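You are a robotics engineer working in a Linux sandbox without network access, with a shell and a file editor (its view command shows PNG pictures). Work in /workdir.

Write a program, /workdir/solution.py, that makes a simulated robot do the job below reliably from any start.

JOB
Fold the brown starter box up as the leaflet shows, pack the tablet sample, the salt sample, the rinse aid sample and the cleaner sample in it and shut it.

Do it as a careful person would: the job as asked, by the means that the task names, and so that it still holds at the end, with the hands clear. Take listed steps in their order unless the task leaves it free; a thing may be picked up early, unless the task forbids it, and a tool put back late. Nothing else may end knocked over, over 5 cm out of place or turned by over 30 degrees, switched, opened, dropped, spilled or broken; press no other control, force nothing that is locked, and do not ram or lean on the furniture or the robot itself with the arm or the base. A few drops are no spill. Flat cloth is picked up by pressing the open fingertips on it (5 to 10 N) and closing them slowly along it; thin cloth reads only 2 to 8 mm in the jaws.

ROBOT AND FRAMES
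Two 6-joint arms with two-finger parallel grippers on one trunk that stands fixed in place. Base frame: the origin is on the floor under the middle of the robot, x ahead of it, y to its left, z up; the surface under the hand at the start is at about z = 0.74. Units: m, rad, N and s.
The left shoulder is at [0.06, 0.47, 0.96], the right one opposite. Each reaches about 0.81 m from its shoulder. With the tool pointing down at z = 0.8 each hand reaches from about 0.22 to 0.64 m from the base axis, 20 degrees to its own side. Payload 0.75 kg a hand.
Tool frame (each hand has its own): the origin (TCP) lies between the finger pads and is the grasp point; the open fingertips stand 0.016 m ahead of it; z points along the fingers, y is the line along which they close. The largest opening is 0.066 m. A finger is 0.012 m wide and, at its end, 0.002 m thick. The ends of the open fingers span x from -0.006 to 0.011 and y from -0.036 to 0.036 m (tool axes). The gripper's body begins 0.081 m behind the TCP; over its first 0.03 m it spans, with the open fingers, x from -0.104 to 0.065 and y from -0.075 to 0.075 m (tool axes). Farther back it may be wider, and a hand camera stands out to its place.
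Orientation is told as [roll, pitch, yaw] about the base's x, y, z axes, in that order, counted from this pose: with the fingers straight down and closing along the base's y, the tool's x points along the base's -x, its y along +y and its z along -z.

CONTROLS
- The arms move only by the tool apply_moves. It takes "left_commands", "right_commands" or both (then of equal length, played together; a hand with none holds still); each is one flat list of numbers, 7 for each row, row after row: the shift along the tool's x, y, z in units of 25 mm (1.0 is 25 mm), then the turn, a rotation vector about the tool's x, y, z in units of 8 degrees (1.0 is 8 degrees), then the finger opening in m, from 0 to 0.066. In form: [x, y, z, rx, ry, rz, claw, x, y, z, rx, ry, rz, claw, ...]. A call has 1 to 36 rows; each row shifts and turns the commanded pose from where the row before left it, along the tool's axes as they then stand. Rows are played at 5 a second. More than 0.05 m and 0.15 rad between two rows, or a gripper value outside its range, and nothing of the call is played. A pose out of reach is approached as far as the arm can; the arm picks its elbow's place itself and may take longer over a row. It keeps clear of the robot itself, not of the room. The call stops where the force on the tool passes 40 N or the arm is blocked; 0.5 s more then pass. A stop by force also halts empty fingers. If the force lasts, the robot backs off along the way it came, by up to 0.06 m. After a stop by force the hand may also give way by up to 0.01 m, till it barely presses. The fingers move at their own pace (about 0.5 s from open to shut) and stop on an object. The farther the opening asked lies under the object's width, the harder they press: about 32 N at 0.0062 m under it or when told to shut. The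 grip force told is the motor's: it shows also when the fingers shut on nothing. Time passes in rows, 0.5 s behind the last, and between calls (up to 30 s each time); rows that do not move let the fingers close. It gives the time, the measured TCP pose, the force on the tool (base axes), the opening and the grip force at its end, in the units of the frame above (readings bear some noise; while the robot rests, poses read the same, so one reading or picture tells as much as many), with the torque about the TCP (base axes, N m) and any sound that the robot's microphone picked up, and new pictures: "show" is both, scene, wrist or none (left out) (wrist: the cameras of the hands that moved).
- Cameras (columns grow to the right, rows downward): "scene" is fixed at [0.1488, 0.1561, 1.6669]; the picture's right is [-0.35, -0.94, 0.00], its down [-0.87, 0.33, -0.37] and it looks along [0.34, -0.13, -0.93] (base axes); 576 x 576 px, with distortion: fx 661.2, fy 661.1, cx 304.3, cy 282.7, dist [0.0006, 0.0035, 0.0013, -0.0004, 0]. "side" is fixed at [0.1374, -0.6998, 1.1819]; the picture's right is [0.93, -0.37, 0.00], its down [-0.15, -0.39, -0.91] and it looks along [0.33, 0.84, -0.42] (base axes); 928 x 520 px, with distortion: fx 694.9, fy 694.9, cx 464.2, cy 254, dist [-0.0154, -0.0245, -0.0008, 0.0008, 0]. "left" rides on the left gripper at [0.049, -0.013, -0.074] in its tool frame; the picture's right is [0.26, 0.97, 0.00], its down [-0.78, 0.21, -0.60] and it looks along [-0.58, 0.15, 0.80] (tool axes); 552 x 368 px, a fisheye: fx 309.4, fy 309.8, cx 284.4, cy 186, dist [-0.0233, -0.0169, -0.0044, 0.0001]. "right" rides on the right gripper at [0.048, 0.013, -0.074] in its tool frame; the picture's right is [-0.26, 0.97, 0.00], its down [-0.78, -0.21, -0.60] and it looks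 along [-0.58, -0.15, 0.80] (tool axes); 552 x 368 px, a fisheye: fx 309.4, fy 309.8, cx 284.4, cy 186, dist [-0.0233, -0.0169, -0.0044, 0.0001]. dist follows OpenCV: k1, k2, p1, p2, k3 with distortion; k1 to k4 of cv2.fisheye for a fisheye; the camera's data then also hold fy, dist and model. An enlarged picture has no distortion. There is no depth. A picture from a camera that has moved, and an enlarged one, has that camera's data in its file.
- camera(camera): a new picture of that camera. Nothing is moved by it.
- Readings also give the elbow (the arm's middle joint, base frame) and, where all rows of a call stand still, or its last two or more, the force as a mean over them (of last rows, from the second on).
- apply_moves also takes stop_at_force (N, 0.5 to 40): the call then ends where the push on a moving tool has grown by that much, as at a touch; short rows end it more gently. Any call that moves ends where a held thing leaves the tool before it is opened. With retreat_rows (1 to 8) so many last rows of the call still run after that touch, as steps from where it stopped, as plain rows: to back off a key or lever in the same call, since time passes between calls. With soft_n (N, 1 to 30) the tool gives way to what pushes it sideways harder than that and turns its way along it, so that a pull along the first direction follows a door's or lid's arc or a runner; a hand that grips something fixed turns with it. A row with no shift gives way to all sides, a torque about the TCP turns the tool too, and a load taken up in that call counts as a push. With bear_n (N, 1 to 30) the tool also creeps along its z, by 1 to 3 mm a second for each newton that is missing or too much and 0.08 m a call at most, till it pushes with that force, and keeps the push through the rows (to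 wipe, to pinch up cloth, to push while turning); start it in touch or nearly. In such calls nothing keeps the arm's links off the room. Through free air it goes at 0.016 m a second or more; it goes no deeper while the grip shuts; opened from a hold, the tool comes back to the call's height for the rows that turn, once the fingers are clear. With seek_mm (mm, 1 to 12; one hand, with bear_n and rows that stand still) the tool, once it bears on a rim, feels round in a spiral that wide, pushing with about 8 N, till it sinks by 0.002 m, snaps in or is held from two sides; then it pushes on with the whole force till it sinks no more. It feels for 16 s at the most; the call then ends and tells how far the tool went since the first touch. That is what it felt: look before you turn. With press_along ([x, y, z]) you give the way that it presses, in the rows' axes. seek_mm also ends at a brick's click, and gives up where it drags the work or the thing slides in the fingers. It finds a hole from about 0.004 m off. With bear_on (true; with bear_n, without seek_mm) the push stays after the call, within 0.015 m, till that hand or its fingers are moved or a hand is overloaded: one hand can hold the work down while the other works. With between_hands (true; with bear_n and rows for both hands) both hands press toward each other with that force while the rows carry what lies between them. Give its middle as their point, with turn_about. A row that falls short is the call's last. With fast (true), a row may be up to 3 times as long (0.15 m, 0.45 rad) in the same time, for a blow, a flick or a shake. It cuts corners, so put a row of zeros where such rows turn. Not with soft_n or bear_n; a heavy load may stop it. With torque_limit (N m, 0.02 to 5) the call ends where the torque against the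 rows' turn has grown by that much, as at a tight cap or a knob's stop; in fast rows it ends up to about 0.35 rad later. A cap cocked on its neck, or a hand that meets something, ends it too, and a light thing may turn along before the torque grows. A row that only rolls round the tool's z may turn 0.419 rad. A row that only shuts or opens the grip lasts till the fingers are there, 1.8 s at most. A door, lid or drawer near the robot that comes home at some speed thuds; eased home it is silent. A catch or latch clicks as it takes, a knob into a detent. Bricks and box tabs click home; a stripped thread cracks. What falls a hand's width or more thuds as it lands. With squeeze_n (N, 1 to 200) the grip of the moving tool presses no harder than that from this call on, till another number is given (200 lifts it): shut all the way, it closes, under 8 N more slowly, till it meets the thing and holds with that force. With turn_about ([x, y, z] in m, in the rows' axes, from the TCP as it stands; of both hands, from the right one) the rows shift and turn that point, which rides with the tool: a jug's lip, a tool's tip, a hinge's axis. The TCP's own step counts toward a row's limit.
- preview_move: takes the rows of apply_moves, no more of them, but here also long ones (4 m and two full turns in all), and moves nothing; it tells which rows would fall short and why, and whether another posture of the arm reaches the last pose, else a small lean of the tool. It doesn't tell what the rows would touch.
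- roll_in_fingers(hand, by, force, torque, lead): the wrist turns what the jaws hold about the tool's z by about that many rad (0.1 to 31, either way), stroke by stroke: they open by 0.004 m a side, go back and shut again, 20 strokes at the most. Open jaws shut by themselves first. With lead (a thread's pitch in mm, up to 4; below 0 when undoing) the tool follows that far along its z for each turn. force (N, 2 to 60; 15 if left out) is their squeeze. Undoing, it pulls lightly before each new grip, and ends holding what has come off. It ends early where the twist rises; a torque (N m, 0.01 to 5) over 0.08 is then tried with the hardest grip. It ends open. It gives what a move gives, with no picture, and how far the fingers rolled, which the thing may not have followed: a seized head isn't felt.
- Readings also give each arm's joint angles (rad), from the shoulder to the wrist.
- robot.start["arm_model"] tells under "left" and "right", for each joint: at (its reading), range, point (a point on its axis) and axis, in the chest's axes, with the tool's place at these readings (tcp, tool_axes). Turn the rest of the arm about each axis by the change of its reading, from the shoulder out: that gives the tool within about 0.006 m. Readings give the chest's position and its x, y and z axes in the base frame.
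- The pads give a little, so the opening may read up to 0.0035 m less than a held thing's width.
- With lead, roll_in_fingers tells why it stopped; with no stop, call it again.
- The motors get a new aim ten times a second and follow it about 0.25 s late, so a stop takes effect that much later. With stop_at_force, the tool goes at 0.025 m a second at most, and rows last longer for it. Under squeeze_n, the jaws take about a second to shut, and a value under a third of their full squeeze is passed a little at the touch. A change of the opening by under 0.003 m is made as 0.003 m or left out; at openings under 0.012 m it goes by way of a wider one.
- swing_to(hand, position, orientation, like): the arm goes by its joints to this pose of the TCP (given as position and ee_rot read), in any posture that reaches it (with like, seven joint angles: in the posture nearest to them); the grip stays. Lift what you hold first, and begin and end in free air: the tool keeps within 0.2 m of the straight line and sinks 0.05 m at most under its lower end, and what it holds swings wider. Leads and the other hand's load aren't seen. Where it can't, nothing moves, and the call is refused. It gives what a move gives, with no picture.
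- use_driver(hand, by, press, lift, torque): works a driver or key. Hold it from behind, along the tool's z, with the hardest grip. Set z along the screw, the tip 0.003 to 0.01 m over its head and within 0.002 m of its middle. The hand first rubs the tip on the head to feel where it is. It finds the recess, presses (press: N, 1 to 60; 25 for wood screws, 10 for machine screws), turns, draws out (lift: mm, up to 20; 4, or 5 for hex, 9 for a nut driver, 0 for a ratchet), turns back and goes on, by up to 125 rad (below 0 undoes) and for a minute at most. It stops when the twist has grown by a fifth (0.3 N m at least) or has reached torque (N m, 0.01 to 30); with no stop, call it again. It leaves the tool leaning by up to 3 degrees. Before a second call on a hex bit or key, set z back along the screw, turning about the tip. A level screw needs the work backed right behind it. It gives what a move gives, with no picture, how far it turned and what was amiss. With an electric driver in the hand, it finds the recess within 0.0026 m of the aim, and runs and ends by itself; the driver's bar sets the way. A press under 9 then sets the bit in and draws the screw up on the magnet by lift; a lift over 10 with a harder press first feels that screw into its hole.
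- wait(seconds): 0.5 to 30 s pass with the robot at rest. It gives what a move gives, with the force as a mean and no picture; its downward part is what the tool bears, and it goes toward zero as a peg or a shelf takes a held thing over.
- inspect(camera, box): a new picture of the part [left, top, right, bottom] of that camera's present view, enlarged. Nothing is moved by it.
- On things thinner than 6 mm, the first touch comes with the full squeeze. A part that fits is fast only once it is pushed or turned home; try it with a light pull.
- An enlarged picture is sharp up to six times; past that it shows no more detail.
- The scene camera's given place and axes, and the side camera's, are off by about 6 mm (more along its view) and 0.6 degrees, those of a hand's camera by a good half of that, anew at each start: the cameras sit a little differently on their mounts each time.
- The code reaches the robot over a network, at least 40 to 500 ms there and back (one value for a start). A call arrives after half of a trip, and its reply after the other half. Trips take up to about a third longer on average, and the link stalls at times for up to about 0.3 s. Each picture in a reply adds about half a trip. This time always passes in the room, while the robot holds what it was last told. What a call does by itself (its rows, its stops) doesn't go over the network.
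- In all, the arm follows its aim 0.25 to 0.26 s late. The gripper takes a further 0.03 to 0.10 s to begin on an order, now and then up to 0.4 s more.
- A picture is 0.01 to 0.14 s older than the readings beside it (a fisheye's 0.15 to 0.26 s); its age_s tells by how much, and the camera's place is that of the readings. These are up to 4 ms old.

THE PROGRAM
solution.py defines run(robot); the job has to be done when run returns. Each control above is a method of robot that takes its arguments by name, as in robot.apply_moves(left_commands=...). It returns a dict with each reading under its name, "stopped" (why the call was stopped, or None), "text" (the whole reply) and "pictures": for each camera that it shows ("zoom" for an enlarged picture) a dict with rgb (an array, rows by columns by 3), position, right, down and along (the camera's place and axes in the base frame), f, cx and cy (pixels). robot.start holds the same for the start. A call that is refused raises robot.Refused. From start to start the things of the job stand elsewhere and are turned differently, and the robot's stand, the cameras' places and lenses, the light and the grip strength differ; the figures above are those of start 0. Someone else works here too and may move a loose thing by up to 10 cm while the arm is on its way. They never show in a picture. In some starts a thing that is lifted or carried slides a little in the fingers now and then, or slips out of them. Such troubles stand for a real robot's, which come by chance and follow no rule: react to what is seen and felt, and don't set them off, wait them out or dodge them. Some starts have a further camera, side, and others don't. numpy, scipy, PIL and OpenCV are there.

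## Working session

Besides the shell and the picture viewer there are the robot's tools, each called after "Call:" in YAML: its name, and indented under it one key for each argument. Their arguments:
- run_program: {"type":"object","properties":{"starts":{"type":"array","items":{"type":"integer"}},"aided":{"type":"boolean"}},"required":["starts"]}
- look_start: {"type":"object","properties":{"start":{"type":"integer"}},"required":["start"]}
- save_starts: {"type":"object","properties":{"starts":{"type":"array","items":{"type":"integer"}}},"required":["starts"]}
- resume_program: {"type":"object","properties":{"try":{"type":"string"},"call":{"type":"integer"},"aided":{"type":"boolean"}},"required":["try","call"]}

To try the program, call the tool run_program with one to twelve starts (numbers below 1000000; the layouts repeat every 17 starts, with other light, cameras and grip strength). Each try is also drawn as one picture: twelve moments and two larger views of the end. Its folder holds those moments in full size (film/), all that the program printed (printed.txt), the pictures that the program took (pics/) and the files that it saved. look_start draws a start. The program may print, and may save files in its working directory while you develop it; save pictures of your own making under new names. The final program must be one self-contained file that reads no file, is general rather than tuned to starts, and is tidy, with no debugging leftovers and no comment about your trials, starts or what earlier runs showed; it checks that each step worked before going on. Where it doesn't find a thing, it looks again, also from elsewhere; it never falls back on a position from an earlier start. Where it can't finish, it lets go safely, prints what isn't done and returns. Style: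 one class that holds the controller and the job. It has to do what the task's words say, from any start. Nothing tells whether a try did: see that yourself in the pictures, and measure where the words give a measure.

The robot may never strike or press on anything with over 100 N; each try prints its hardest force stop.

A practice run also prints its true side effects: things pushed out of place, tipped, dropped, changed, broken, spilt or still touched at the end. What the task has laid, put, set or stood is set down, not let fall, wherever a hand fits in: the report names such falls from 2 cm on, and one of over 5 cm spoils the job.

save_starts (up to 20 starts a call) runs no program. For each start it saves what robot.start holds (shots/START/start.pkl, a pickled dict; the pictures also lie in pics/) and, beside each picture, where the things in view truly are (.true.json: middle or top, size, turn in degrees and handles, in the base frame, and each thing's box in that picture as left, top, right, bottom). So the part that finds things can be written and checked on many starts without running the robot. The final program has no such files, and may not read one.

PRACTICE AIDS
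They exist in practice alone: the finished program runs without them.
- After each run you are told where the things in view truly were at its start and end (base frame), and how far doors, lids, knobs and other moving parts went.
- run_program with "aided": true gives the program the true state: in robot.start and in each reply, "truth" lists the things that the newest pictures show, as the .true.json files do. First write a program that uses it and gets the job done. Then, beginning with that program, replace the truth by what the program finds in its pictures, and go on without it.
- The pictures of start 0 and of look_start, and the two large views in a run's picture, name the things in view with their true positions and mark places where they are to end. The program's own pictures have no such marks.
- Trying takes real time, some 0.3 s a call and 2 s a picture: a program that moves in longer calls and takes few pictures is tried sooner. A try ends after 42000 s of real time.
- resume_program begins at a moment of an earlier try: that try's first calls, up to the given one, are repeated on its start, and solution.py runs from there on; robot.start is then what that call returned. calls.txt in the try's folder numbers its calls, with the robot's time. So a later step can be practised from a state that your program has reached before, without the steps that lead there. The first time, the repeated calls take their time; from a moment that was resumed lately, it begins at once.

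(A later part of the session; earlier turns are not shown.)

View /workdir/runs/115_start26/film.png

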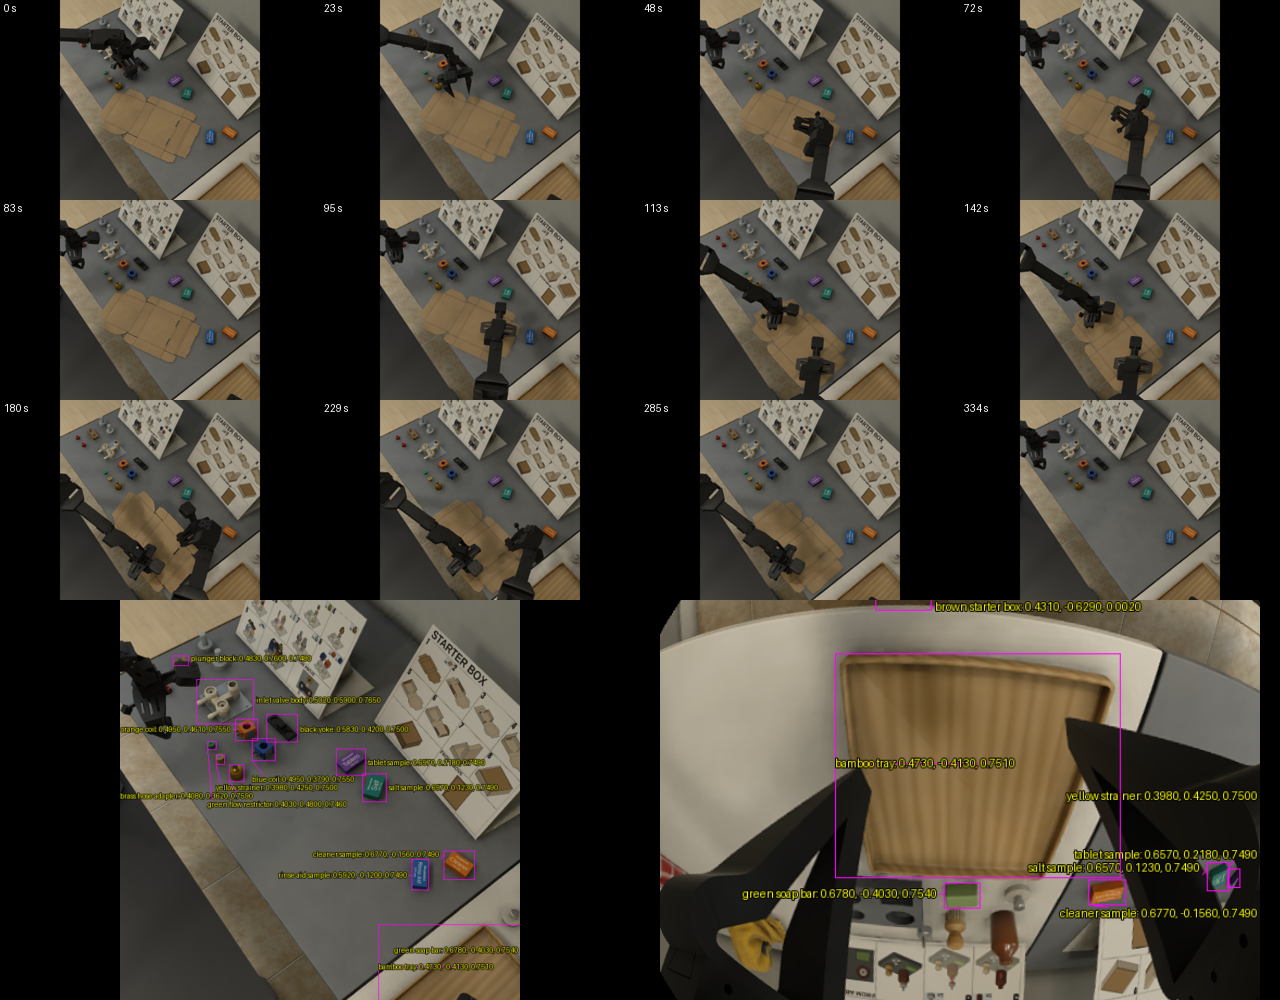

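View /workdir/runs/115_start27/film.png

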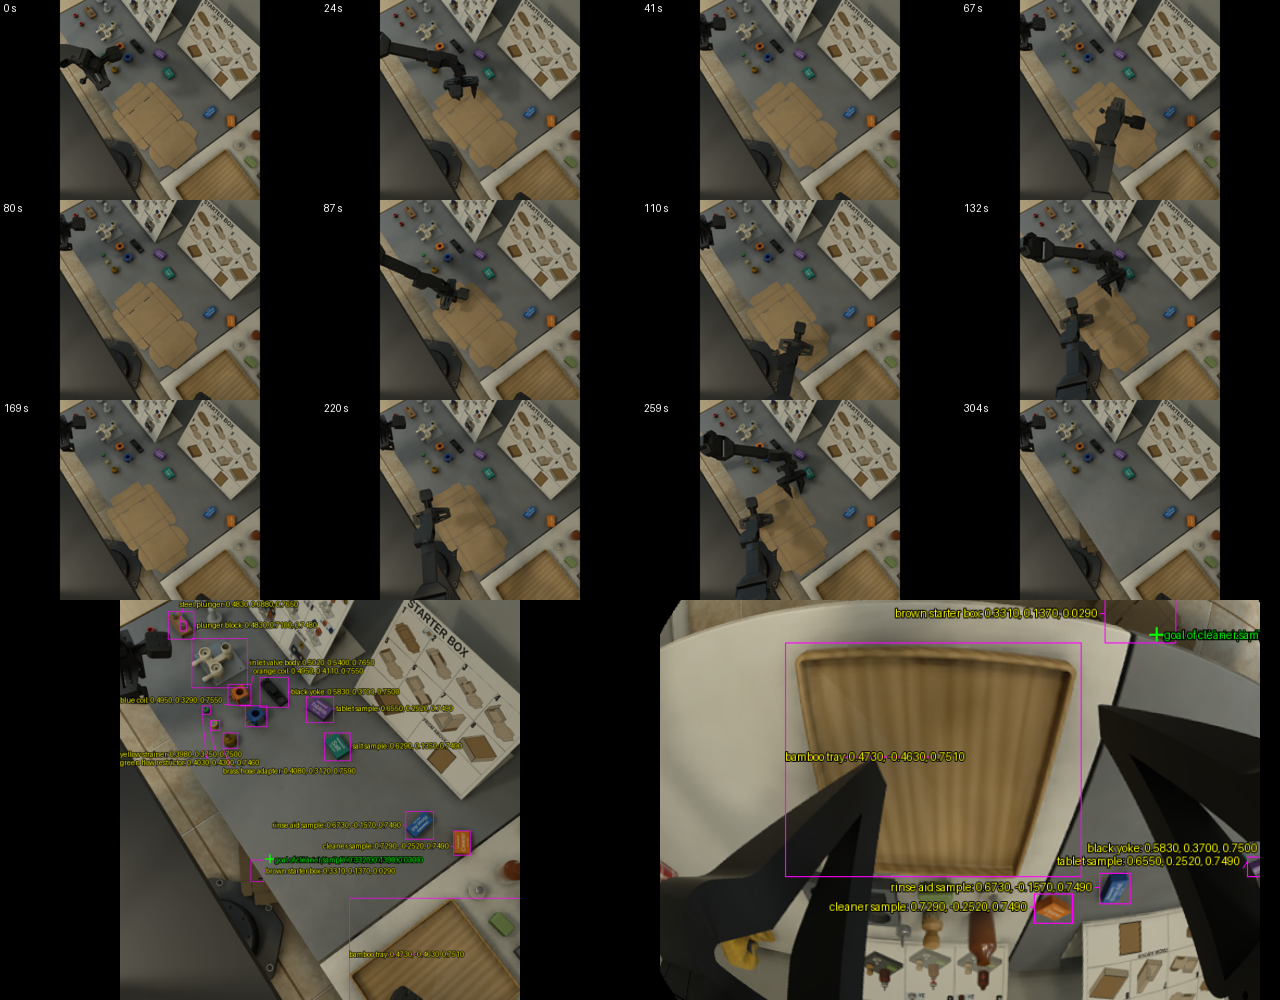

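```bash
cd /workdir && cat src/40_fold*
```

```text
    # ------------------------------------------------------------------ folding

    def near(self):
        """The sign of the box's x on the side toward the robot."""
        return 1 if np.cos(self.yaw()) < 0 else -1

    def front_hand(self):
        return "left" if self.near() > 0 else "right"

    def lid_hand(self):
        return OTHER[self.front_hand()]

    def angle(self, name):
        return self.estimate[SLOTS[name]][0] / DEG

    def crease(self, name, along):
        """A point on a panel's crease, with the level direction from the panel toward it."""
        _, pivot, axis, _, _ = PANELS[name]
        spot = np.where(np.array(axis) == 0, pivot, along)
        return self.on_box(*spot, CARD / 2), about_z(self.yaw()) @ np.array([-axis[1], axis[0], 0.0]) * -1

    def drag(self, goal, spots):
        """Slide the box to a place (x, y, yaw) with one shut fingertip of each hand."""
        start = self.estimate[SLOTS["box"]].copy()
        change = np.r_[goal[:2] - start[:2], wrap(goal[2] - start[2])]
        press, tools, poses = -UP * 5.0, {}, {hand: [(self.aim[hand], 0.0)] for hand in HANDS}

        def at(share, spot):
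            x, y, yaw = start + change * share
            return np.array([x, y, TABLE]) + about_z(yaw) @ np.array([*spot, CARD + 0.5]) * MM

        for hand, spot in spots.items():
            options, card, arm = [], self.obstacles(), self.arm_points(OTHER[hand], poses[OTHER[hand]][:1])
            for tilt in range(5, 46, 5):
                for roll in range(-90, 91, 45):
                    tool = attitude(self.bearing(hand, at(0.5, spot)), tilt, roll)
                    lacks = self.crowding(hand, self.posture(hand, at(0, spot), tool), 0.0, card, arm)
                    options.append((abs(tilt - 15) / 10 + abs(roll) / 45 + 2 * lacks.sum(), 0,
                                    [(at(share, spot), tool, 0.0, FREE) for share in (0, 1)]))
            _, stops, poses[hand] = self.choose(hand, options)
            point, tools[hand], _, _ = stops[0]
            self.come_down(hand, (point + UP * 0.008, tools[hand], 0.0, FREE))
            self.settle(hand, 1.5 * MM)
            self.play({hand: self.line_track(hand, [(point + UP * 0.002, tools[hand], 0.0, FREE),
                                                    (point, tools[hand], 0.0, press)], 0.003)})
        # The arms give by some millimetres before the card follows.
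        offset = {hand: (self.tip(hand) - at(0, spot)) * [1, 1, 0] + unit(at(1, spot) - at(0, spot))
                  * min(0.008, np.linalg.norm(at(1, spot) - at(0, spot))) for hand, spot in spots.items()}
        count = 2 + int(max(np.linalg.norm(at(1, spot) - at(0, spot)) for spot in spots.values()) / 0.005)
        self.play({hand: [(self.posture(hand, at(share, spot) + offset[hand], tools[hand]), 0.0, press)
                          for share in np.linspace(0, 1, count)[1:]] for hand, spot in spots.items()})
        for _ in range(3):
            miss = {hand: (at(1, spot) + offset[hand] - self.tip(hand)) * [1, 1, 0] for hand, spot in spots.items()}
            if max(np.linalg.norm(value) for value in miss.values()) < 0.003:
                break
            self.play({hand: self.line_track(hand, [(self.tip(hand, 0, self.aim[hand]) + miss[hand], tools[hand], 0.0,
                                                     press)], 0.003) for hand in spots})
        self.play({hand: self.line_track(hand, [(self.tip(hand), tools[hand], 0.0, press)], 0.004) for hand in spots})
        self.estimate[SLOTS["box"]] = start + change
        for hand in spots:
            self.withdraw(hand)

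    def prying_stops(self, hand, hinge, edge, top):
        """The attitudes in which one fingertip can stand on the table at a flat edge and rise with it about a hinge."""
        inward, length, options = unit((hinge - edge) * [1, 1, 0]), np.linalg.norm((hinge - edge)[:2]), []
        for flip in (1, -1):
            for tilt in (22, 16, 10):
                for lean in range(-40, 41, 4):
                    tool = straddling(inward, tilt, lean, flip)
                    foot = np.r_[hinge[:2], TABLE + abs(tool[2] @ [4.8, 0, 0.4]) * MM]
                    options.append((abs(tilt - 16) / 3 + abs(lean) / 12, -flip,
                                    [(foot + self.swept(inward, angle)[0] * length, tool, 0.05, FREE)
                                     for angle in (0, 1, 2, *np.arange(4, top + 1, 2))]))
        return self.rate(hand, options, self.obstacles(self.carried("front")))

    def pry(self, hand, hinge, edge, spots, top, force):
        """Break a crease of the flat card: butt an edge far from it against a fingertip, and lift that by friction."""
        other, inward = OTHER[hand], unit((hinge - edge) * [1, 1, 0])
        _, finger, stops, poses = self.prying_stops(hand, hinge, edge, top)
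        start, tool, width, _ = stops[0]
        poses += [(q + 2 * force * self.tip_jacobian(hand, q).T @ inward / STIFFNESS, width) for q, _ in poses]
        shove = unit((self.hold_down(other, spots, poses, 12, (0.0,)) - start) * [1, 1, 0])
        self.come_down(hand, (start - inward * 0.005 + UP * 0.008, tool, width, FREE), finger)
        self.settle(hand)
        held, press = self.aim[other], self.push[other]

        def both(rows):
            """Each row: the fingertip's place, and its push ahead and up. The holding hand pushes against it."""
            self.play({hand: [(self.posture(hand, point, tool, finger, width), width, shove * ahead + UP * up)
                              for point, ahead, up in rows],
                       other: [(held, 0.0, press - shove * ahead * 0.65) for _, ahead, _ in rows]})

        rows = [(start - inward * 0.004 + UP * height, 0, up) for height, up in ((0.004, 0), (0.001, 0), (0, -2), (0, -5))]
        rows += [(start, force * share, -5) for share in (0.2, 0.4, 0.6, 0.8, 1, 1, 1, 1, 1)]
        both(rows)
        both([(start, force, up) for up in (-4, -3, -2, -1, 0)])
        arc = [(point, force, force * (0.25 - (point - hinge)[2] / ((hinge - point) @ inward))) for point, _, _, _ in stops[1:]]
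        both(arc)
        self.reply = self.robot.wait(seconds=2)
        self.note_step()
        both(arc[::-2][:-3] + [(arc[5][0], force * share, 0) for share in (0.7, 0.4, 0.1, 0)])
        self.withdraw(hand, -inward * 0.012)
        self.withdraw(other)

    def tilt_box(self, name, along, walls, top):
        """Break a flat panel's crease: hold the panel down, take a side wall in the jaws and tilt the box about that crease."""
        hand, plans = self.front_hand(), []
        hinge, inward = self.crease(name, along)
        for wall in walls:
            grip = self.on_panel(wall, 114 if wall.endswith("+") else -114, -15 if name.startswith("side") else 15)
            options = []
            for flip in (1, -1):
                for lean in range(-44, 45, 4):
                    tool = straddling(self.crease(wall, 0)[1], 90 - self.angle(wall), lean, flip)
                    stops = []
                    for angle in np.linspace(0, top, 13):
                        swing = turn(np.cross(inward, UP) * angle * DEG)
                        stops.append((hinge + swing @ (grip - hinge) + UP * angle / top * 0.004, swing @ tool, 0.0, FREE))
                    options.append((abs(lean) / 12, 0, stops))
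            plans.append((*self.rate(hand, options, self.obstacles([wall])), wall))
        _, _, stops, poses, wall = min(plans, key=lambda plan: plan[0])
        spot = self.in_box(hinge - inward * 0.008)[:2]
        self.hold_down(OTHER[hand], [(0, spot)], poses, 12, (0.0,))
        point, tool, _, _ = stops[0]
        self.come_down(hand, (point - tool[:, 2] * 0.035, tool, 0.036, FREE))
        self.settle(hand)
        self.glide(hand, point)
        self.set_width(hand, 0.0, squeeze_n=200)
        self.doubtful = [wall, name]
        self.trace(hand, stops[2::2], most=1.0)
        self.reply = self.robot.wait(seconds=2)
        self.note_step()
        self.play({hand: self.line_track(hand, stops[-2:4:-1])})
        self.withdraw(OTHER[hand])
        self.play({hand: self.line_track(hand, stops[4::-1])})
        self.set_width(hand, 0.03)
        self.estimate[SLOTS[name]] = 0.6 * (top - 14) * DEG
        self.withdraw(hand, -tool[:, 2] * 0.035)

    @staticmethod
    def swept(inward, angle):
        """Along a panel that is folded by an angle, and the way that it moves on."""
        c, s = np.cos(angle * DEG), np.sin(angle * DEG)
        return UP * s - inward * c, UP * c + inward * s

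    def lifting_stops(self, hinge, inward, edge, tool, width):
        """Stops at which the flat of the outer finger takes a raised edge along till its panel is steep."""
        reach = edge - hinge
        length, first = np.linalg.norm(reach), np.arctan2(reach[2], -reach @ inward) / DEG
        down = unit(tool[:, 2] - np.cross(inward, UP) * (np.cross(inward, UP) @ tool[:, 2]))
        below = min(0.013, (edge[2] - TABLE - 0.002 - abs(tool[2] @ [0.0048, 0, 0.0004])) / -down[2])
        stops = [(edge + down * below - inward * 0.013, tool, width, FREE)]
        for angle in (first, *np.arange(first + 12, 65, 18), max(72, first + 5)):
            outward, forward = self.swept(inward, angle)
            bite = np.interp(angle, (20, 60), (4.5, 1.0))
            stops.append((hinge + outward * length + down * below, tool, width, forward * (angle > first) * 1.5 - outward * bite))
        return stops

    def fold_over(self, hand, name, along, edge, peak, spots, dwell=8.0, width=0.03):
        """Lift a cracked panel by its edge and press it far over, for it to stand up when it has sprung back."""
        hinge, inward = self.crease(name, along)
        radius, options = np.linalg.norm(edge - hinge) - 0.012, []
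        for flip in (1, -1):
            for tilt in (28, 22, 16, 10):
                for lean in range(-40, 41, 4):
                    stops = self.lifting_stops(hinge, inward, edge, straddling(inward, tilt, lean, flip), width)
                    for angle in (*np.arange(95, peak - 5, 22), peak, peak):
                        outward, forward = self.swept(inward, angle)
                        stops.append((hinge + outward * radius - forward * 0.003,
                                      straddling(inward, min(tilt, 15), lean, flip), width, forward * (0.04 + angle / 2000) / radius))
                    options.append(((28 - tilt) / 3 + abs(lean) / 12, -flip, stops))
        finger, stops, poses = self.choose(hand, options, self.obstacles(self.carried(name)))
        self.hold_down(OTHER[hand], spots, poses)
        self.come_down(hand, stops[0], finger)
        self.settle(hand)
        self.doubtful = [part for part in self.carried(name) if part != "inner"]
        self.glide(hand, *stops[1], 0.003, finger)
        self.trace(hand, stops[2:], finger, 0.004)
        self.reply = self.robot.wait(seconds=dwell)
        self.estimate[SLOTS[name]] = 0.6 * (peak - 12) * DEG
        self.withdraw(hand, UP * 0.025 - inward * 0.02)
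        self.withdraw(OTHER[hand])

    def carried(self, name):
        """A panel and all that hang on it."""
        return [name] + [other for child in FOLDS if PANELS[child][0] == name for other in self.carried(child)]

    def on_panel(self, name, x, y):
        shift, axes = self.panel_frames()[name]
        return shift + axes @ [x * MM, y * MM, 0]

    def fold_ear(self, hand, name, spots, peak=135, dwell=4.0):
        """Turn an ear far round into the box. It is pushed low down, lest its side wall give way instead."""
        sign, end = (1 if name.endswith("+") else -1), (-1 if name.startswith("ear") else 1)
        shift, axes = self.panel_frames()[PANELS[name][0]]
        outward, along = about_z(self.yaw()) @ [sign, 0, 0], about_z(self.yaw()) @ [0, end, 0]
        first, options = self.angle(name), []

        def stop(angle, way, flip, width, force):
            c, s = np.cos(angle * DEG), np.sin(angle * DEG)
            forward = axes @ [0, -end * s, c]
            point = shift + axes @ np.array([sign * 100, end * (68 + 44 * c), 44 * s]) * MM - forward * 0.002
            point[2] = TABLE + np.interp(angle, (first, peak), (19, 10)) * MM
            y = unit(np.cross(way, np.cross(UP, forward))) * flip
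            return point, np.stack([np.cross(y, way), y, way], 1), width, forward * force

        for out in (6, 10, 14):
            for lean in (15, 20, 25, 30, 35):
                way = unit(-UP - outward * np.tan(out * DEG) - along * np.tan(lean * DEG))
                for flip in (1, -1):
                    stops = [stop(first - 16, way, flip, 0.04, 0), stop(first, way, flip, 0.025, 0.3)]
                    stops += [stop(angle, way, flip, 0.016, 0.8) for angle in (*np.linspace(first, peak, 7)[1:], peak)]
                    finger = -1 if stops[1][1][:, 1] @ outward < 0 else 1
                    options.append((abs(out - 10) / 3 + abs(lean - 25) / 5, finger, stops))
        finger, stops, poses = self.choose(hand, options, self.obstacles([name, PANELS[name][0]]))
        self.hold_down(OTHER[hand], spots, poses)
        self.doubtful = self.carried(PANELS[name][0])
        self.come_down(hand, stops[0], finger)
        self.trace(hand, stops[1:], finger, most=3.0)
        self.estimate[SLOTS[name]] = 0.58 * peak * DEG
        self.reply = self.robot.wait(seconds=dwell)
        self.glide(hand, *stops[-4][:2], width=0.02, finger=finger)
        self.withdraw(hand, -stops[-4][1][:, 2] * 0.04)
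        self.withdraw(OTHER[hand])

    def hold_wall(self, hand, places, poses):
        """Take a side wall between the jaws and hold it upright, leaning away from the other hand in the given poses."""
        plans, arm = [], self.arm_points(OTHER[hand], poses)
        for name in ("side+", "side-"):
            options = []
            for along in places:
                hinge, inward = self.crease(name, along)
                top = hinge + self.swept(inward, (self.angle(name) + 90) / 2)[0] * 0.045
                for flip in (1, -1):
                    for lean in range(-48, 49, 4):
                        tool = straddling(inward, 0, lean, flip)
                        slant = -tool[1, 2] * SIDE[hand]
                        if slant > 0.3:
                            options.append((abs(slant - 0.55) * 20 + abs(along - places[0]) / 5, 0,
                                            [(point, tool, 0.036, FREE) for point in (top - UP * 0.016, hinge + UP * 0.029 - inward * 0.0025)]))
            plans.append(self.rate(hand, options, self.obstacles(self.carried(name)), arm))
        (point, tool, width, _), (upright, _, _, _) = min(plans, key=lambda plan: plan[0])[2]
        self.come_down(hand, (point + UP * 0.03, tool, width, FREE))
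        self.settle(hand)
        self.glide(hand, point)
        self.set_width(hand, 0.0, squeeze_n=200)
        self.glide(hand, upright, step=0.002)
        self.glide(hand, upright, push=-UP * 9)

    def release_wall(self, hand):
        self.play({hand: [(self.aim[hand], 0.0, FREE), (self.aim[hand], 0.03, FREE), (self.aim[hand], 0.03, FREE)]})
        self.withdraw(hand)

    def is_rolled(self, least):
        return self.angle("top") + self.angle("inner") > least

    def rolling_stops(self):
        """The inner finger's way over the front wall and down: y, z, tilt, opening, and its push ahead and up."""
        inward = self.crease("front", 0)[1]
        if self.is_rolled(70):
            # A rolled wall that has sprung back is first righted by the outer finger.
            first = min(self.angle("front"), 84)
            way = [(-29.5 - radius * np.cos(angle * DEG), 42 + max(5, radius * np.sin(angle * DEG)), 45, 60, 0, 0)
                   for radius, angle in zip((50, 38, 38, 38), (first - 18, *np.linspace(first - 4, 84, 3)))]
            way += [(-37, 56, 25, 45, 0.5, 0), (-39, 43, 14, 40, 0.5, -2), (-39, 35, 8, 39, 0, -3)]
        else:
            _, y, z = self.in_box(self.on_panel("inner", 0, -165.5))
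            way = [(min(y - 20, -112), min(z - 12, 72), 28, 48, 0, 0), (-98, 74, 28, 48, 1, 0), (-78, 77, 28, 48, 1.5, 0),
                   (-62, 78, 28, 48, 2, 0), (-49, 72, 28, 52, 2, -1), (-41, 62, 25, 56, 1.5, -2),
                   (-38, 51, 20, 58, 0.5, -2.5), (-39, 43, 15, 58, 0.5, -3), (-39, 35, 10, 50, 0, -3)]
        way += [(-39, 27, 3, 39, 0, -3), (-40, 19, -5, 37, 0, -2), (-42, 13, -12, 37, 0, -1)]
        options = [(abs(lean) / 12, flip,
                    [(self.on_box(0, y, z), straddling(inward, tilt, lean, flip), width * MM, inward * on + UP * up)
                     for y, z, tilt, width, on, up in way]) for flip in (1, -1) for lean in range(-18, 19, 6)]
        return self.choose(self.front_hand(), options, self.obstacles(self.carried("front")))

    def roll_front(self):
        """Roll the wall top and the inner wall over the ears, squeeze the tabs over their slots and press them home.

        A side wall is held upright: it stops the front wall from leaning in and swinging the ears into the way."""
        hand, inward = self.front_hand(), self.crease("front", 0)[1]
        finger, stops, poses = self.rolling_stops()
        self.hold_wall(OTHER[hand], (15, 25), poses)
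        self.doubtful = ["side+", "side-", "rear+", "rear-", "front", "top", "inner", "ear+", "ear-"]
        self.come_down(hand, stops[0], finger)
        self.play({hand: [(self.aim[hand], stops[0][2], FREE)]}, squeeze_n=200)
        self.trace(hand, stops[1:], finger)

        def clamp(tilt, order):
            tool = turn(np.cross(inward, UP) * (tilt + 12) * DEG) @ stops[-1][1]
            point = self.on_box(0, -73, 47) + straddling(inward, tilt, 0, 1)[:, 2] * 0.032
            goal = self.posture(hand, point, tool, -finger, max(order, 0.011))
            self.play({hand: [(q, order, FREE) for q in np.linspace(self.aim[hand], goal, 4)[[1, 2, 3, 3, 3]]]})
            return tool

        # The squeeze takes the tabs over their slots; tilting the shut jaws then drags the inner wall down.
        upright = [clamp(*setting) for setting in ((-12, 0.03), (-6, 0.025), (1, 0), (1, 0))][-1]
        wall = self.tip(hand) * [1, 1, 0] + UP * TABLE - inward * 0.001
        for tilt in (-6, -12, -16, -20):
            if self.clicks < 2:
                clamp(tilt, 0)
                self.note_clamp(hand, tilt)
        self.set_width(hand, 0.03)
        self.play({hand: self.line_track(hand, [(wall + UP * height, upright, 0.03, FREE) for height in (0.025, 0.06)])})
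        if self.clicks < 2:
            self.set_width(hand, 0.0)
            self.settle(hand)
            self.glide(hand, wall + UP * 0.05, step=0.003)
            for force in (6, 12, 18, 24):
                if self.clicks < 2:
                    self.play({hand: [(self.aim[hand], 0.0, -UP * force)] * 3})
        if self.clicks >= 2:
            self.doubtful = ["side+", "side-", "rear+", "rear-"]
        for name, angle in (("side+", 89), ("side-", 89), ("ear+", 90), ("ear-", 90), ("front", 90), ("top", 80), ("inner", 99)):
            self.estimate[SLOTS[name]] = angle * DEG
        self.withdraw(hand)
        self.release_wall(OTHER[hand])

    def note_clamp(self, hand, tilt):
        pass

    # ------------------------------------------------------------------ the lid

    def raise_back(self, top):
        """Lift the lid by a wing, which turns between the pads, till the back wall's crease has given way."""
        hand, options, kept = self.lid_hand(), [], self.estimate.copy()
        for name, sign in (("wing+", 1), ("wing-", -1)):
            path, self.estimate = [], kept.copy()
            for angle in np.linspace(self.angle("back"), top, 8):
                self.estimate[SLOTS["back"]], self.estimate[SLOTS["lid"]] = angle * DEG, 0.2 * angle * DEG
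                axes = self.panel_frames()[name][1]
                path.append((self.on_panel(name, sign * 103, 170), axes[:, 0] * -sign, axes[:, 1], axes[:, 2], angle))
            for flip in (1, -1):
                for slip in (0.8, 0.9, 1.0):
                    stops = []
                    for point, root, along, normal, angle in path:
                        lean = (10 + slip * angle) * DEG
                        way = root * np.cos(lean) - along * np.sin(lean)
                        stops.append((point, np.stack([np.cross(normal * flip, way), normal * flip, way], 1), 0.0, along * 1.0))
                    options += [(abs(slip - 0.8) * 10, 0, stops), (abs(slip - 0.8) * 10 + 30, 0, stops[:-1])]
        self.estimate = kept
        _, stops, poses = self.choose(hand, options)
        # The full tray is held down by a light press on a sample, as near to where it is lifted as there is room.
        height, lifted = min(size[2] for _, size in self.samples.values()), self.in_box(stops[-1][0])
        spots = [self.in_box(np.r_[place[:2], TABLE] + about_z(place[2])[:, 0] * shift)[:2]
                 for place, size in self.samples.values() for shift in (-0.014, 0, 0.014) if size[2] == height]
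        spots = [((lifted[1] - y) / 8 + abs(lifted[0] - x) / 20, (x, y)) for x, y in spots]
        self.estimate[SLOTS["back"]], self.estimate[SLOTS["lid"]] = top * DEG, 0.3 * top * DEG
        try:
            self.hold_down(OTHER[hand], spots, poses, 10, (0.012,), CARD + height)
        finally:
            self.estimate = kept
        self.doubtful = ["back", "lid"]
        point, tool, _, _ = stops[0]
        self.come_down(hand, (point - tool[:, 2] * 0.03, tool, 0.04, FREE))
        self.settle(hand)
        self.glide(hand, point)
        self.set_width(hand, 0.0, squeeze_n=8)
        self.trace(hand, stops[1:], most=2.0)
        self.reply = self.robot.wait(seconds=4)
        self.trace(hand, [(point, tool, width, FREE) for point, tool, width, _ in stops[-2:-4:-1]], most=1.0)
        self.set_width(hand, 0.04)
        self.withdraw(hand, -stops[-3][1][:, 2] * 0.04)
        self.estimate[SLOTS["back"]], self.estimate[SLOTS["lid"]] = 0.4 * top * DEG, 4 * DEG
        self.withdraw(OTHER[hand])

    def on_lid(self, angle, radius, height):
        """A point (mm) beside the lid, when the back wall is upright and the lid folded by an angle; and the way it shuts."""
        hinge, inward = self.crease("back", 0)
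        outward, forward = self.swept(inward, 90 + angle)
        return hinge + UP * 0.045 + (outward * radius - forward * height) * MM, forward

    def lowering_stops(self):
        """One finger pushes the back wall up and the lid far over; the other finger ends behind the back wall."""
        hinge, inward = self.crease("back", 0)
        reach = self.on_panel("lid", 0, 249.5) - hinge
        first = np.arctan2(reach[2], -reach @ inward) / DEG
        options = []
        for flip in (1, -1):
            for lean in range(-24, 25, 6):
                tool = straddling(inward, 48, lean, flip)
                ramp = (inward * np.sin(20 * DEG) - UP * np.cos(20 * DEG)) * 0.028 - inward * 0.003
                stops = [(hinge + reach + ramp - inward * back, tool, 0.02, FREE) for back in (0.025, 0.005)]
                for angle in np.linspace(first, 66, 4)[1:]:
                    outward, forward = self.swept(inward, angle)
                    stops.append((hinge + outward * 0.177 + ramp, tool, 0.02, forward * 0.4 - outward * 0.5))
                outward, forward = self.swept(inward, 82)
                stops.append((hinge + outward * 0.14 - forward * 0.003, tool, 0.03, forward * 0.5))
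                for angle, radius in ((10, 82), (22, 64), (35, 54), (47, 48), (57, 48), (64, 48), (64, 48)):
                    point, forward = self.on_lid(angle, radius, 2.5)
                    stops.append((point, straddling(inward, 44, lean, flip), 0.057, forward * 70 / radius))
                options.append((abs(lean) / 8, flip, stops))
        return self.choose(self.lid_hand(), options)

    def tucking_stops(self, arm):
        """From the top of the front wall round the flap; then one finger on the lid and one bending the flap in.

        It is the finger's back that rests on the narrow wall: its tip could dig in."""
        inward = self.crease("front", 0)[1]
        round_flap = [(-60, 48, 55, 0), (-65, 53, 55, 0), (-100, 62, 50, 0), (-95, 125, 35, 0), (-40, 150, 15, 40)]
        tuck = [(48, 25, 66, 0), (62, 25, 66, 0), (67, 25, 66, 0), (67, 32, 50, 0.6), (67, 40, 38, 1.4), (72, 40, 38, 1.4),
                (77.5, 40, 38, 1.4), (78.5, 28, 46, 0), (80, 15, 60, 0), (85, 12, 62, 0), (90, 10, 62, 0)]
        options = []
        for flip in (1, -1):
            for lean in range(-24, 25, 6):
                stops = [(self.on_box(0, y, z), straddling(inward, tilt, lean, flip), width * MM, FREE)
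                         for y, z, tilt, width in round_flap]
                for angle, tilt, width, squeeze in tuck:
                    point, forward = self.on_lid(angle, 98, 2)
                    stops.append((point, straddling(inward, tilt - 90 + max(angle, 67), lean, flip), width * MM,
                                  forward * 0.6 * (angle > 62) + inward * squeeze))
                options.append((abs(lean) / 6, flip, stops))
        return self.choose(self.front_hand(), options, self.clutter, arm)

    def shut_lid(self):
        """Fold the lid down, tuck the springy flap in behind the front wall, and press the lid home."""
        front, rear, inward = self.front_hand(), self.lid_hand(), self.crease("front", 0)[1]
        pusher, lowering, poses = self.lowering_stops()
        finger, stops, _ = self.tucking_stops(self.arm_points(rear, poses[-1:]))
        point, tool, _, _ = stops[0]
        self.come_down(front, (point + UP * 0.008, tool, 0.0, FREE))
        self.settle(front)
        self.play({front: self.line_track(front, [(point + UP * 0.001, tool, 0.0, FREE), (point, tool, 0.0, -UP * 2),
                                                  (point, tool, 0.0, -UP * 5)], 0.003)})
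        self.doubtful = ["back", "lid"]
        self.come_down(rear, lowering[0], pusher)
        self.trace(rear, lowering[1:], pusher, most=2.0)
        self.play({front: self.line_track(front, stops[:2], 0.002, finger)})
        self.note_step()
        self.play({front: self.line_track(front, stops[2:6], 0.012, finger)})
        self.settle(front)
        self.note_step()
        self.note_lid()
        self.trace(front, stops[6:], finger, 0.004, most=2.5)
        for name, angle in (("back", 88), ("lid", 92), ("flap", 86), ("rear+", 89), ("rear-", 89), ("wing+", 92), ("wing-", 92)):
            self.estimate[SLOTS[name]] = angle * DEG
        self.reply = self.robot.wait(seconds=8)
        self.withdraw(rear, UP * 0.01 + inward * 0.015)
        self.withdraw(front)

    def press_lid(self):
        """Press down a lid whose flap is in, but perhaps not all the way."""
        self.estimate[SLOTS["back"]], self.estimate[SLOTS["lid"]] = 88 * DEG, 92 * DEG
        self.doubtful = ["back", "lid"]
        self.hold_down(self.front_hand(), [(0, (0, -40))], [(self.aim[self.lid_hand()], OPEN)], 6, height=49)
        self.reply = self.robot.wait(seconds=5)
        self.withdraw(self.front_hand())

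    def note_step(self):
        pass

    def note_lid(self):
        pass
```

```bash
cd /workdir && cat src/60_job*; cat exp/lib_a.py | head -150; cat runs/115_start26/printed.txt | head -50; ls runs/115_start26 runs/115_start26/pics | head -80
```

```text
    # ------------------------------------------------------------------ the job

    def attempt(self, *what):
        """How often something has been tried before; it counts as tried once more."""
        self.tries[what] += 1
        self.last_try = what
        return self.tries[what] - 1

    def stayed_down(self, name):
        return self.last_try == ("fold", name) and self.angle(name) < 25

    def lies_flat(self, name):
        """Whether a panel's crease has to be broken, or broken further, before its edge can be lifted."""
        return self.angle(name) < 9 or self.stayed_down(name)

    def persist(self, what, done, act, *details, moves=14):
        """Make one move after another, with a look after each, till the step is seen to be done."""
        for _ in range(moves):
            if done():
                return
            try:
                act(*details)
            except (Setback, self.robot.Refused) as setback:
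                print(f"{what}: {setback}")
                self.back_off()
            self.check()
        if not done():
            raise Unfinished(what)

    def better_place(self, x, y, front_room, lid_room, slack=0.012):
        """A place for the box, square to the robot and near x, y (y toward its front), with some room beyond both ends.

        None if the box lies about there."""
        side, place = self.near(), self.estimate[SLOTS["box"]]
        beside = side * self.clutter[np.abs(self.clutter[:, 0] - x) < 0.14, 1]
        low, high = beside[beside < -0.1].max(initial=-1) + lid_room, beside[beside > 0.1].min(initial=1) - front_room
        low, high = min(low, (low + high) / 2), max(high, (low + high) / 2)
        goal = np.array([x, side * np.clip(y, low, high), np.pi * (side > 0)])
        if (abs(place[0] - x) < slack and abs(place[1] - goal[1]) < 2 * slack and abs(wrap(place[2] - goal[2])) < 7.5 * slack
                and low - slack < side * place[1] < high + slack):
            return None
        return goal

    def bring(self, *where):
        """Slide the box to a better place, if there is one, and tell whether there was."""
        goal = self.better_place(*where)
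        if goal is not None:
            self.drag(goal, {self.front_hand(): (0, -90 if self.angle("front") < 5 else 10), self.lid_hand(): (0, 175)})
        return goal is not None

    def pry_side(self, name):
        """Break the first side's crease by lifting the opposite side's edge, with the hand that reaches it best."""
        sign, plans = (1 if name.endswith("+") else -1), []
        for hand, end in ((self.front_hand(), -1), (self.lid_hand(), 1)):
            hinge, edge = self.on_box(sign * 91.5, end * 45, 0), self.on_box(-sign * 136.5, end * 45, 0)
            spots = [(beside / 4, (sign * 99, end * (45 - beside))) for beside in (0, 15, 30)]
            plans.append((self.prying_stops(hand, hinge, edge, 38)[0], hand, hinge, edge, spots))
        self.doubtful = ["side+", "side-"]
        self.pry(*min(plans, key=lambda plan: plan[0])[1:], 38, (3.8, 4.5, 3.2)[self.attempt("crack", name) % 3])
        self.estimate[SLOTS[name]] = 13 * DEG

    def raise_side(self, name, x):
        sign, opposite = (1, "side-") if name.endswith("+") else (-1, "side+")
        first = self.lies_flat(name) and self.angle(opposite) < 60
        if self.bring(np.clip(self.on_box(0, 0, 0)[0], 0.37, 0.385) if first else x, 0.035, 0.22, 0.3):
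            return
        if first:
            return self.pry_side(name)
        if self.lies_flat(name):
            return self.tilt_box(name, 35, [opposite], min(38 + 4 * self.attempt("crack", name), 48))
        spots = [(abs(y + 10) / 8 + abs(x - 30) / 30, (-sign * x, y)) for x in (0, 25) for y in (-20, 0, 20, 40)]
        self.fold_over(self.front_hand(), name, -35, self.on_panel(name, sign * 136.5, -35),
                       min(160 + 6 * self.attempt("fold", name), 175), spots)

    def turn_ear(self, name, x):
        hand, end = (self.front_hand(), -1) if name.startswith("ear") else (self.lid_hand(), 1)
        if not self.bring(x, 0.01, 0.22, 0.3):
            spots = [(abs(y) / 20 + abs(x) / 30, (x, -end * y)) for x in (-25, 0, 25) for y in (0, 20, 40)]
            self.fold_ear(hand, name, spots, min(140 + 5 * end + 8 * self.attempt("fold", name), 155))

    def close_front(self):
        hand = self.front_hand()
        if self.bring(0.395, 0.01, 0.22, 0.3, 0.03 if self.is_rolled(70) or self.angle("front") > 30 else 0.012):
            return
        if self.is_rolled(70) or self.angle("front") > 30:
            self.attempt("roll")
            self.roll_front()
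        elif self.on_panel("inner", 0, -165.5)[2] < TABLE + 0.0095 or self.stayed_down("front"):
            self.doubtful = ["front", "top"]
            self.pry(hand, self.on_box(0, -71.5, 0), self.on_box(0, -165.5, 0),
                     [(abs(y - 10) / 8, (0, y)) for y in range(0, 41, 10)], 34, (6, 7, 5)[self.attempt("crack", "front") % 3])
            self.estimate[SLOTS["front"]] = 8 * DEG
        else:
            self.attempt("fold", "front")
            self.fold_over(hand, "front", 0, self.on_panel("inner", 0, -165.5), 100,
                           [(abs(y + 10) / 8, (0, y)) for y in range(-10, 31, 10)], 4)

    def front_is_closed(self):
        return self.angle("front") > 80 and self.is_rolled(165) and (self.clicks >= 2 or self.tries["roll",] > 4)

    def raise_wing(self, name, x):
        sign, hand = (1 if name.endswith("+") else -1), self.lid_hand()
        if self.bring(x, 0.07, 0.095, 0.335):
            return
        if self.lies_flat(name):
            return self.tilt_box(name, 190, ["side-" if sign > 0 else "side+"], min(42 + 3 * self.attempt("crack", name), 48))
        spots = [(abs(x - 20) / 10 + abs(y - 170) / 15, (-sign * x, y)) for x in (-20, 0, 25, 50) for y in range(130, 176, 15)]
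        self.fold_over(hand, name, 196, self.on_panel(name, sign * 124.5, 196),
                       min(163 + 8 * self.attempt("fold", name), 180), spots)

    def raise_flap(self):
        """The flap is left short of square: its spring against the front wall is what holds the lid shut."""
        hand = self.lid_hand()
        if self.bring(0.385, 0.055, 0.095, 0.335):
            return
        if self.lies_flat("flap"):
            return self.tilt_box("flap", 0, ["side+", "side-"], min(40 + 3 * self.attempt("crack", "flap"), 46))
        spots = [(abs(x) / 10 + abs(y - 180) / 15, (x, y)) for x in (-25, 0, 25) for y in range(130, 176, 15)]
        self.fold_over(hand, "flap", 0, self.on_panel("flap", 0, 286),
                       min(115 + 8 * self.attempt("fold", "flap"), 135), spots, 4)

    def pack_sample(self, name):
        try:
            if name in self.samples:
                self.pack(name)
        except (Setback, self.robot.Refused) as setback:
            print(f"packing the {name} sample: {setback}")
            self.back_off()
        self.find_sample(name)

    def is_shut(self, least):
        return self.angle("back") + self.angle("lid") > least

    def close_lid(self):
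        if self.is_shut(150):
            self.attempt("press")
            self.press_lid()
        elif self.angle("back") > 22:
            self.shut_lid()
        else:
            self.fill()
            self.raise_back(70)

    def survey_table(self):
        for name in SAMPLES:
            self.find_sample(name)
        self.map_clutter(self.look("scene"))

    def fold_tray(self):
        near, far = ("+", "-")[::self.near()]
        for name, x in (("side" + near, 0.42), ("side" + far, 0.355)):
            self.persist("raising the side walls", lambda: self.angle(name) > 85, self.raise_side, name, x)
        for name, x in (("ear" + far, 0.355), ("rear" + far, 0.355), ("ear" + near, 0.412), ("rear" + near, 0.412)):
            self.persist("turning the ears in", lambda: self.angle(name) > 62, self.turn_ear, name, x)
        self.persist("rolling the front wall over", self.front_is_closed, self.close_front)

    def fold_lid(self):
        near, far = ("+", "-")[::self.near()]
        for name, x in (("wing" + near, 0.4), ("wing" + far, 0.365)):
            self.persist("raising the lid's wings", lambda: self.angle(name) > 89, self.raise_wing, name, x)
        self.persist("raising the lid's flap", lambda: self.angle("flap") > 50, self.raise_flap)
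        where = 0.382, 0.055, 0.095, 0.28, 0.014
        self.persist("sliding the box within reach of both hands", lambda: self.better_place(*where) is None, self.bring, *where)

    def fill(self):
        self.survey_table()
        for name in SAMPLES:
            self.persist(f"packing the {name} sample", lambda: self.is_packed(name), self.pack_sample, name)

    def shut(self):
        self.persist("shutting the lid", lambda: self.is_shut(171 if self.last_try == ("press",) else 177),
                     self.close_lid, moves=8)

    def work(self):
        stages = [("finding the blank", self.calibrate), ("finding the samples", self.survey_table),
                  ("folding the tray", self.fold_tray), ("folding the lid's wings and flap", self.fold_lid),
                  ("packing the samples", self.fill), ("shutting the box", self.shut)]
        for number, (_, stage) in enumerate(stages):
            try:
                stage()
            except (Unfinished, Setback, self.robot.Refused) as trouble:
                self.back_off()
                print(f"Gave up at {trouble}. Not done: {', '.join(what for what, _ in stages[number:])}.")
                return
        print("The box is folded, packed and shut.")
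class Base(Dev):
    verbose=0; only=None; cracks=False; aided=True
    def __init__(s,*a): super().__init__(*a); s.sidecam=getattr(s,'sidecam',None); s.notes=[]; s.checks=[]; s.ops=getattr(s,'ops',0)
    def note_choice(s,hand,cost,finger,stops,poses,lacks):
        if s.verbose: log('  choice',hand,'cost %.0f'%cost,'lacks',lacks.round(0),'at',s.in_box(stops[0][0]).round(0),'z',(stops[0][1][:,2]@about_z(s.yaw())).round(2),'q',np.degrees(poses[0][0]).round(0))
        if (cost>15 or lacks.sum()>4) and cost<90: s.notes.append('%s%.0f%s'%(hand[0],cost,lacks.round().astype(int).tolist() if lacks.sum()>1 else ''))
    def peek(s,P=None,size=.2):
        s.look('scene',s.on_box(0,0,0) if P is None else P,size); f=s.robot.fresh
        return {k:round(x['now']) for k,x in f.items() if 'now' in x and abs(x['now'])>1.5 and (s.only is None or k in s.only)}
    def trace(s,hand,stops,finger=0,step=.005,most=5.0,extra=FREE):
        for st in stops:
            extra=super().trace(hand,[st],finger,step,most,extra)
            if s.verbose>2: s.side(st[0],.2)
            if s.verbose: log('    ',s.in_box(st[0]).round(0),'lag',((st[0]-s.tip(hand,finger))@about_z(s.yaw())/MM).round(0),'x',(extra@about_z(s.yaw())).round(1),'w%.0f'%(s.reply[hand+'_width']*1e3),'F',np.round(s.reply[hand+'_contact_force']).astype(int),'q',np.degrees(s.aim[hand]).round().astype(int),s.peek(st[0]) if s.verbose>1 else '')
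        if s.aided and s.doubtful: s.notes.append('held '+' '.join('%s%d'%kv for kv in s.peek(stops[-1][0]).items() if kv[0] in s.doubtful))
        return extra
    def note_step(s):
        if s.aided: s.notes.append('top '+' '.join('%s%d'%kv for kv in s.peek(None,.5).items() if abs(kv[1]-s.angle(kv[0]))>2.5))
    def note_clamp(s,h,t): s.notes.append('%d:%.0f'%(t,s.reply[h+'_width']*1e3))
    def note_seen(s,n,q,p): s.notes.append('seen %.2f %s'%(q,None if p is None else ((p-s.samples[n][0])*[1e3,1e3,57]).round().astype(int).tolist()))
    def note_fit(s): s.fitted=s.estimate.copy()
    def place_box(s,*a): s.placed=super().place_box(*a); return s.placed
    def fit_folds(s,views,names):
        a=super().fit_folds(views,names); est=s.estimate.copy(); before=s.expected; err=''
        if 'box' in s.robot.T:
            s.adopt(); truth=s.estimate; s.estimate=est; e=est-truth; e[32]=wrap(e[32])
            err=' '.join('%s%+.0f'%(k,e[SLOTS[k]][0]/DEG) for k in names if abs(e[SLOTS[k]][0])>3.5*DEG)
            if np.abs(e[30:33]*[1e3,1e3,100]).max()>2: err+=' %s'%(e[30:33]*[1e3,1e3,57]).round().astype(int).tolist()
            if err: err='ERR '+err
        else: truth=est
        s.checks.append(dict(views=[i for i,v in enumerate(s.views) if any(v['rgb'] is w['rgb'] for w in views)],names=list(names),before=before,truth=truth,est=est,fresh=set(s.robot.recent),op=s.op,samples=dict(s.samples)))
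        b=s.estimate[SLOTS['box']]; d=(b-before[SLOTS['box']]); d[2]=wrap(d[2]); far=np.abs(d*[1e3,1e3,100]).max()>4
        log('%2d c%d t%.0f %s'%(s.ops,s.robot.n,s.reply['time'],s.op),'|',' '.join(s.notes),'=>',' '.join('%s%.0f'%(k,s.angle(k)) for k in FOLDS if abs(s.estimate-s.last)[SLOTS[k]]>3*DEG),'@%.0f,%.0f,%.0f'%(b[0]*1e3,b[1]*1e3,b[2]/DEG) if s.op=='drag' or far else '','d%s'%(d*[1e3,1e3,57]).round().astype(int).tolist() if far and s.op!='drag' else '','a%.2f/%.2f'%(s.placed,a) if min(a,s.placed)<.75 else '',err)
        s.notes=[]; s.op=''
    def check(s):
        s.robot.recent=set(); s.expected=s.estimate.copy(); super().check(); s.last=s.estimate.copy(); s.checkpoint(str(s.ops)); s.ops+=1
    def calibrate(s):
        super().calibrate(); s.last=s.estimate.copy(); s.op='cal'; s.aided='box' in s.robot.T; s.check()
def _tag(name):
    def f(s,*a,**k):
        s.op=' '.join([name]+[str(x) for x in a if isinstance(x,str) and x not in HANDS]); return getattr(StarterBoxJob,name)(s,*a,**k)
    setattr(Base,name,f)
for _n in('drag','pry','tilt_box','fold_over','fold_ear','roll_front','pack','pull_sample','raise_back','shut_lid','press_lid'): _tag(_n)
def print(*a):
    log('   PRINT',a[0][:90])
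EXC
runs/115_start26:
calls.txt
ck_0.pkl
ck_1.pkl
ck_2.pkl
ck_3.pkl
ck_4.pkl
film
film.png
log.txt
pics
printed.txt
solution.py
views.pkl

runs/115_start26/pics:
000_left.json
000_left.png
000_right.json
000_right.png
000_scene.json
000_scene.png
000_side.json
000_side.png
003_scene.json
003_scene.png
004_zoom.json
004_zoom.png
007_left.json
007_left.png
011_left.json
011_left.png
015_left.json
015_left.png
018_left.json
018_left.png
022_left.json
022_left.png
025_left.json
025_left.png
029_left.json
029_left.png
032_left.json
032_left.png
039_right.json
039_right.png
043_right.json
043_right.png
046_right.json
046_right.png
050_right.json
050_right.png
053_right.json
053_right.png
057_right.json
057_right.png
061_right.json
061_right.png
064_right.json
064_right.png
068_right.json
068_right.png
072_zoom.json
072_zoom.png
073_scene.json
073_scene.png
074_scene.json
074_scene.png
075_scene.json
075_scene.png
076_scene.json
076_scene.png
077_scene.json
077_scene.png
104_zoom.json
104_zoom.png
126_zoom.json
126_zoom.png
146_zoom.json
146_zoom.png
```

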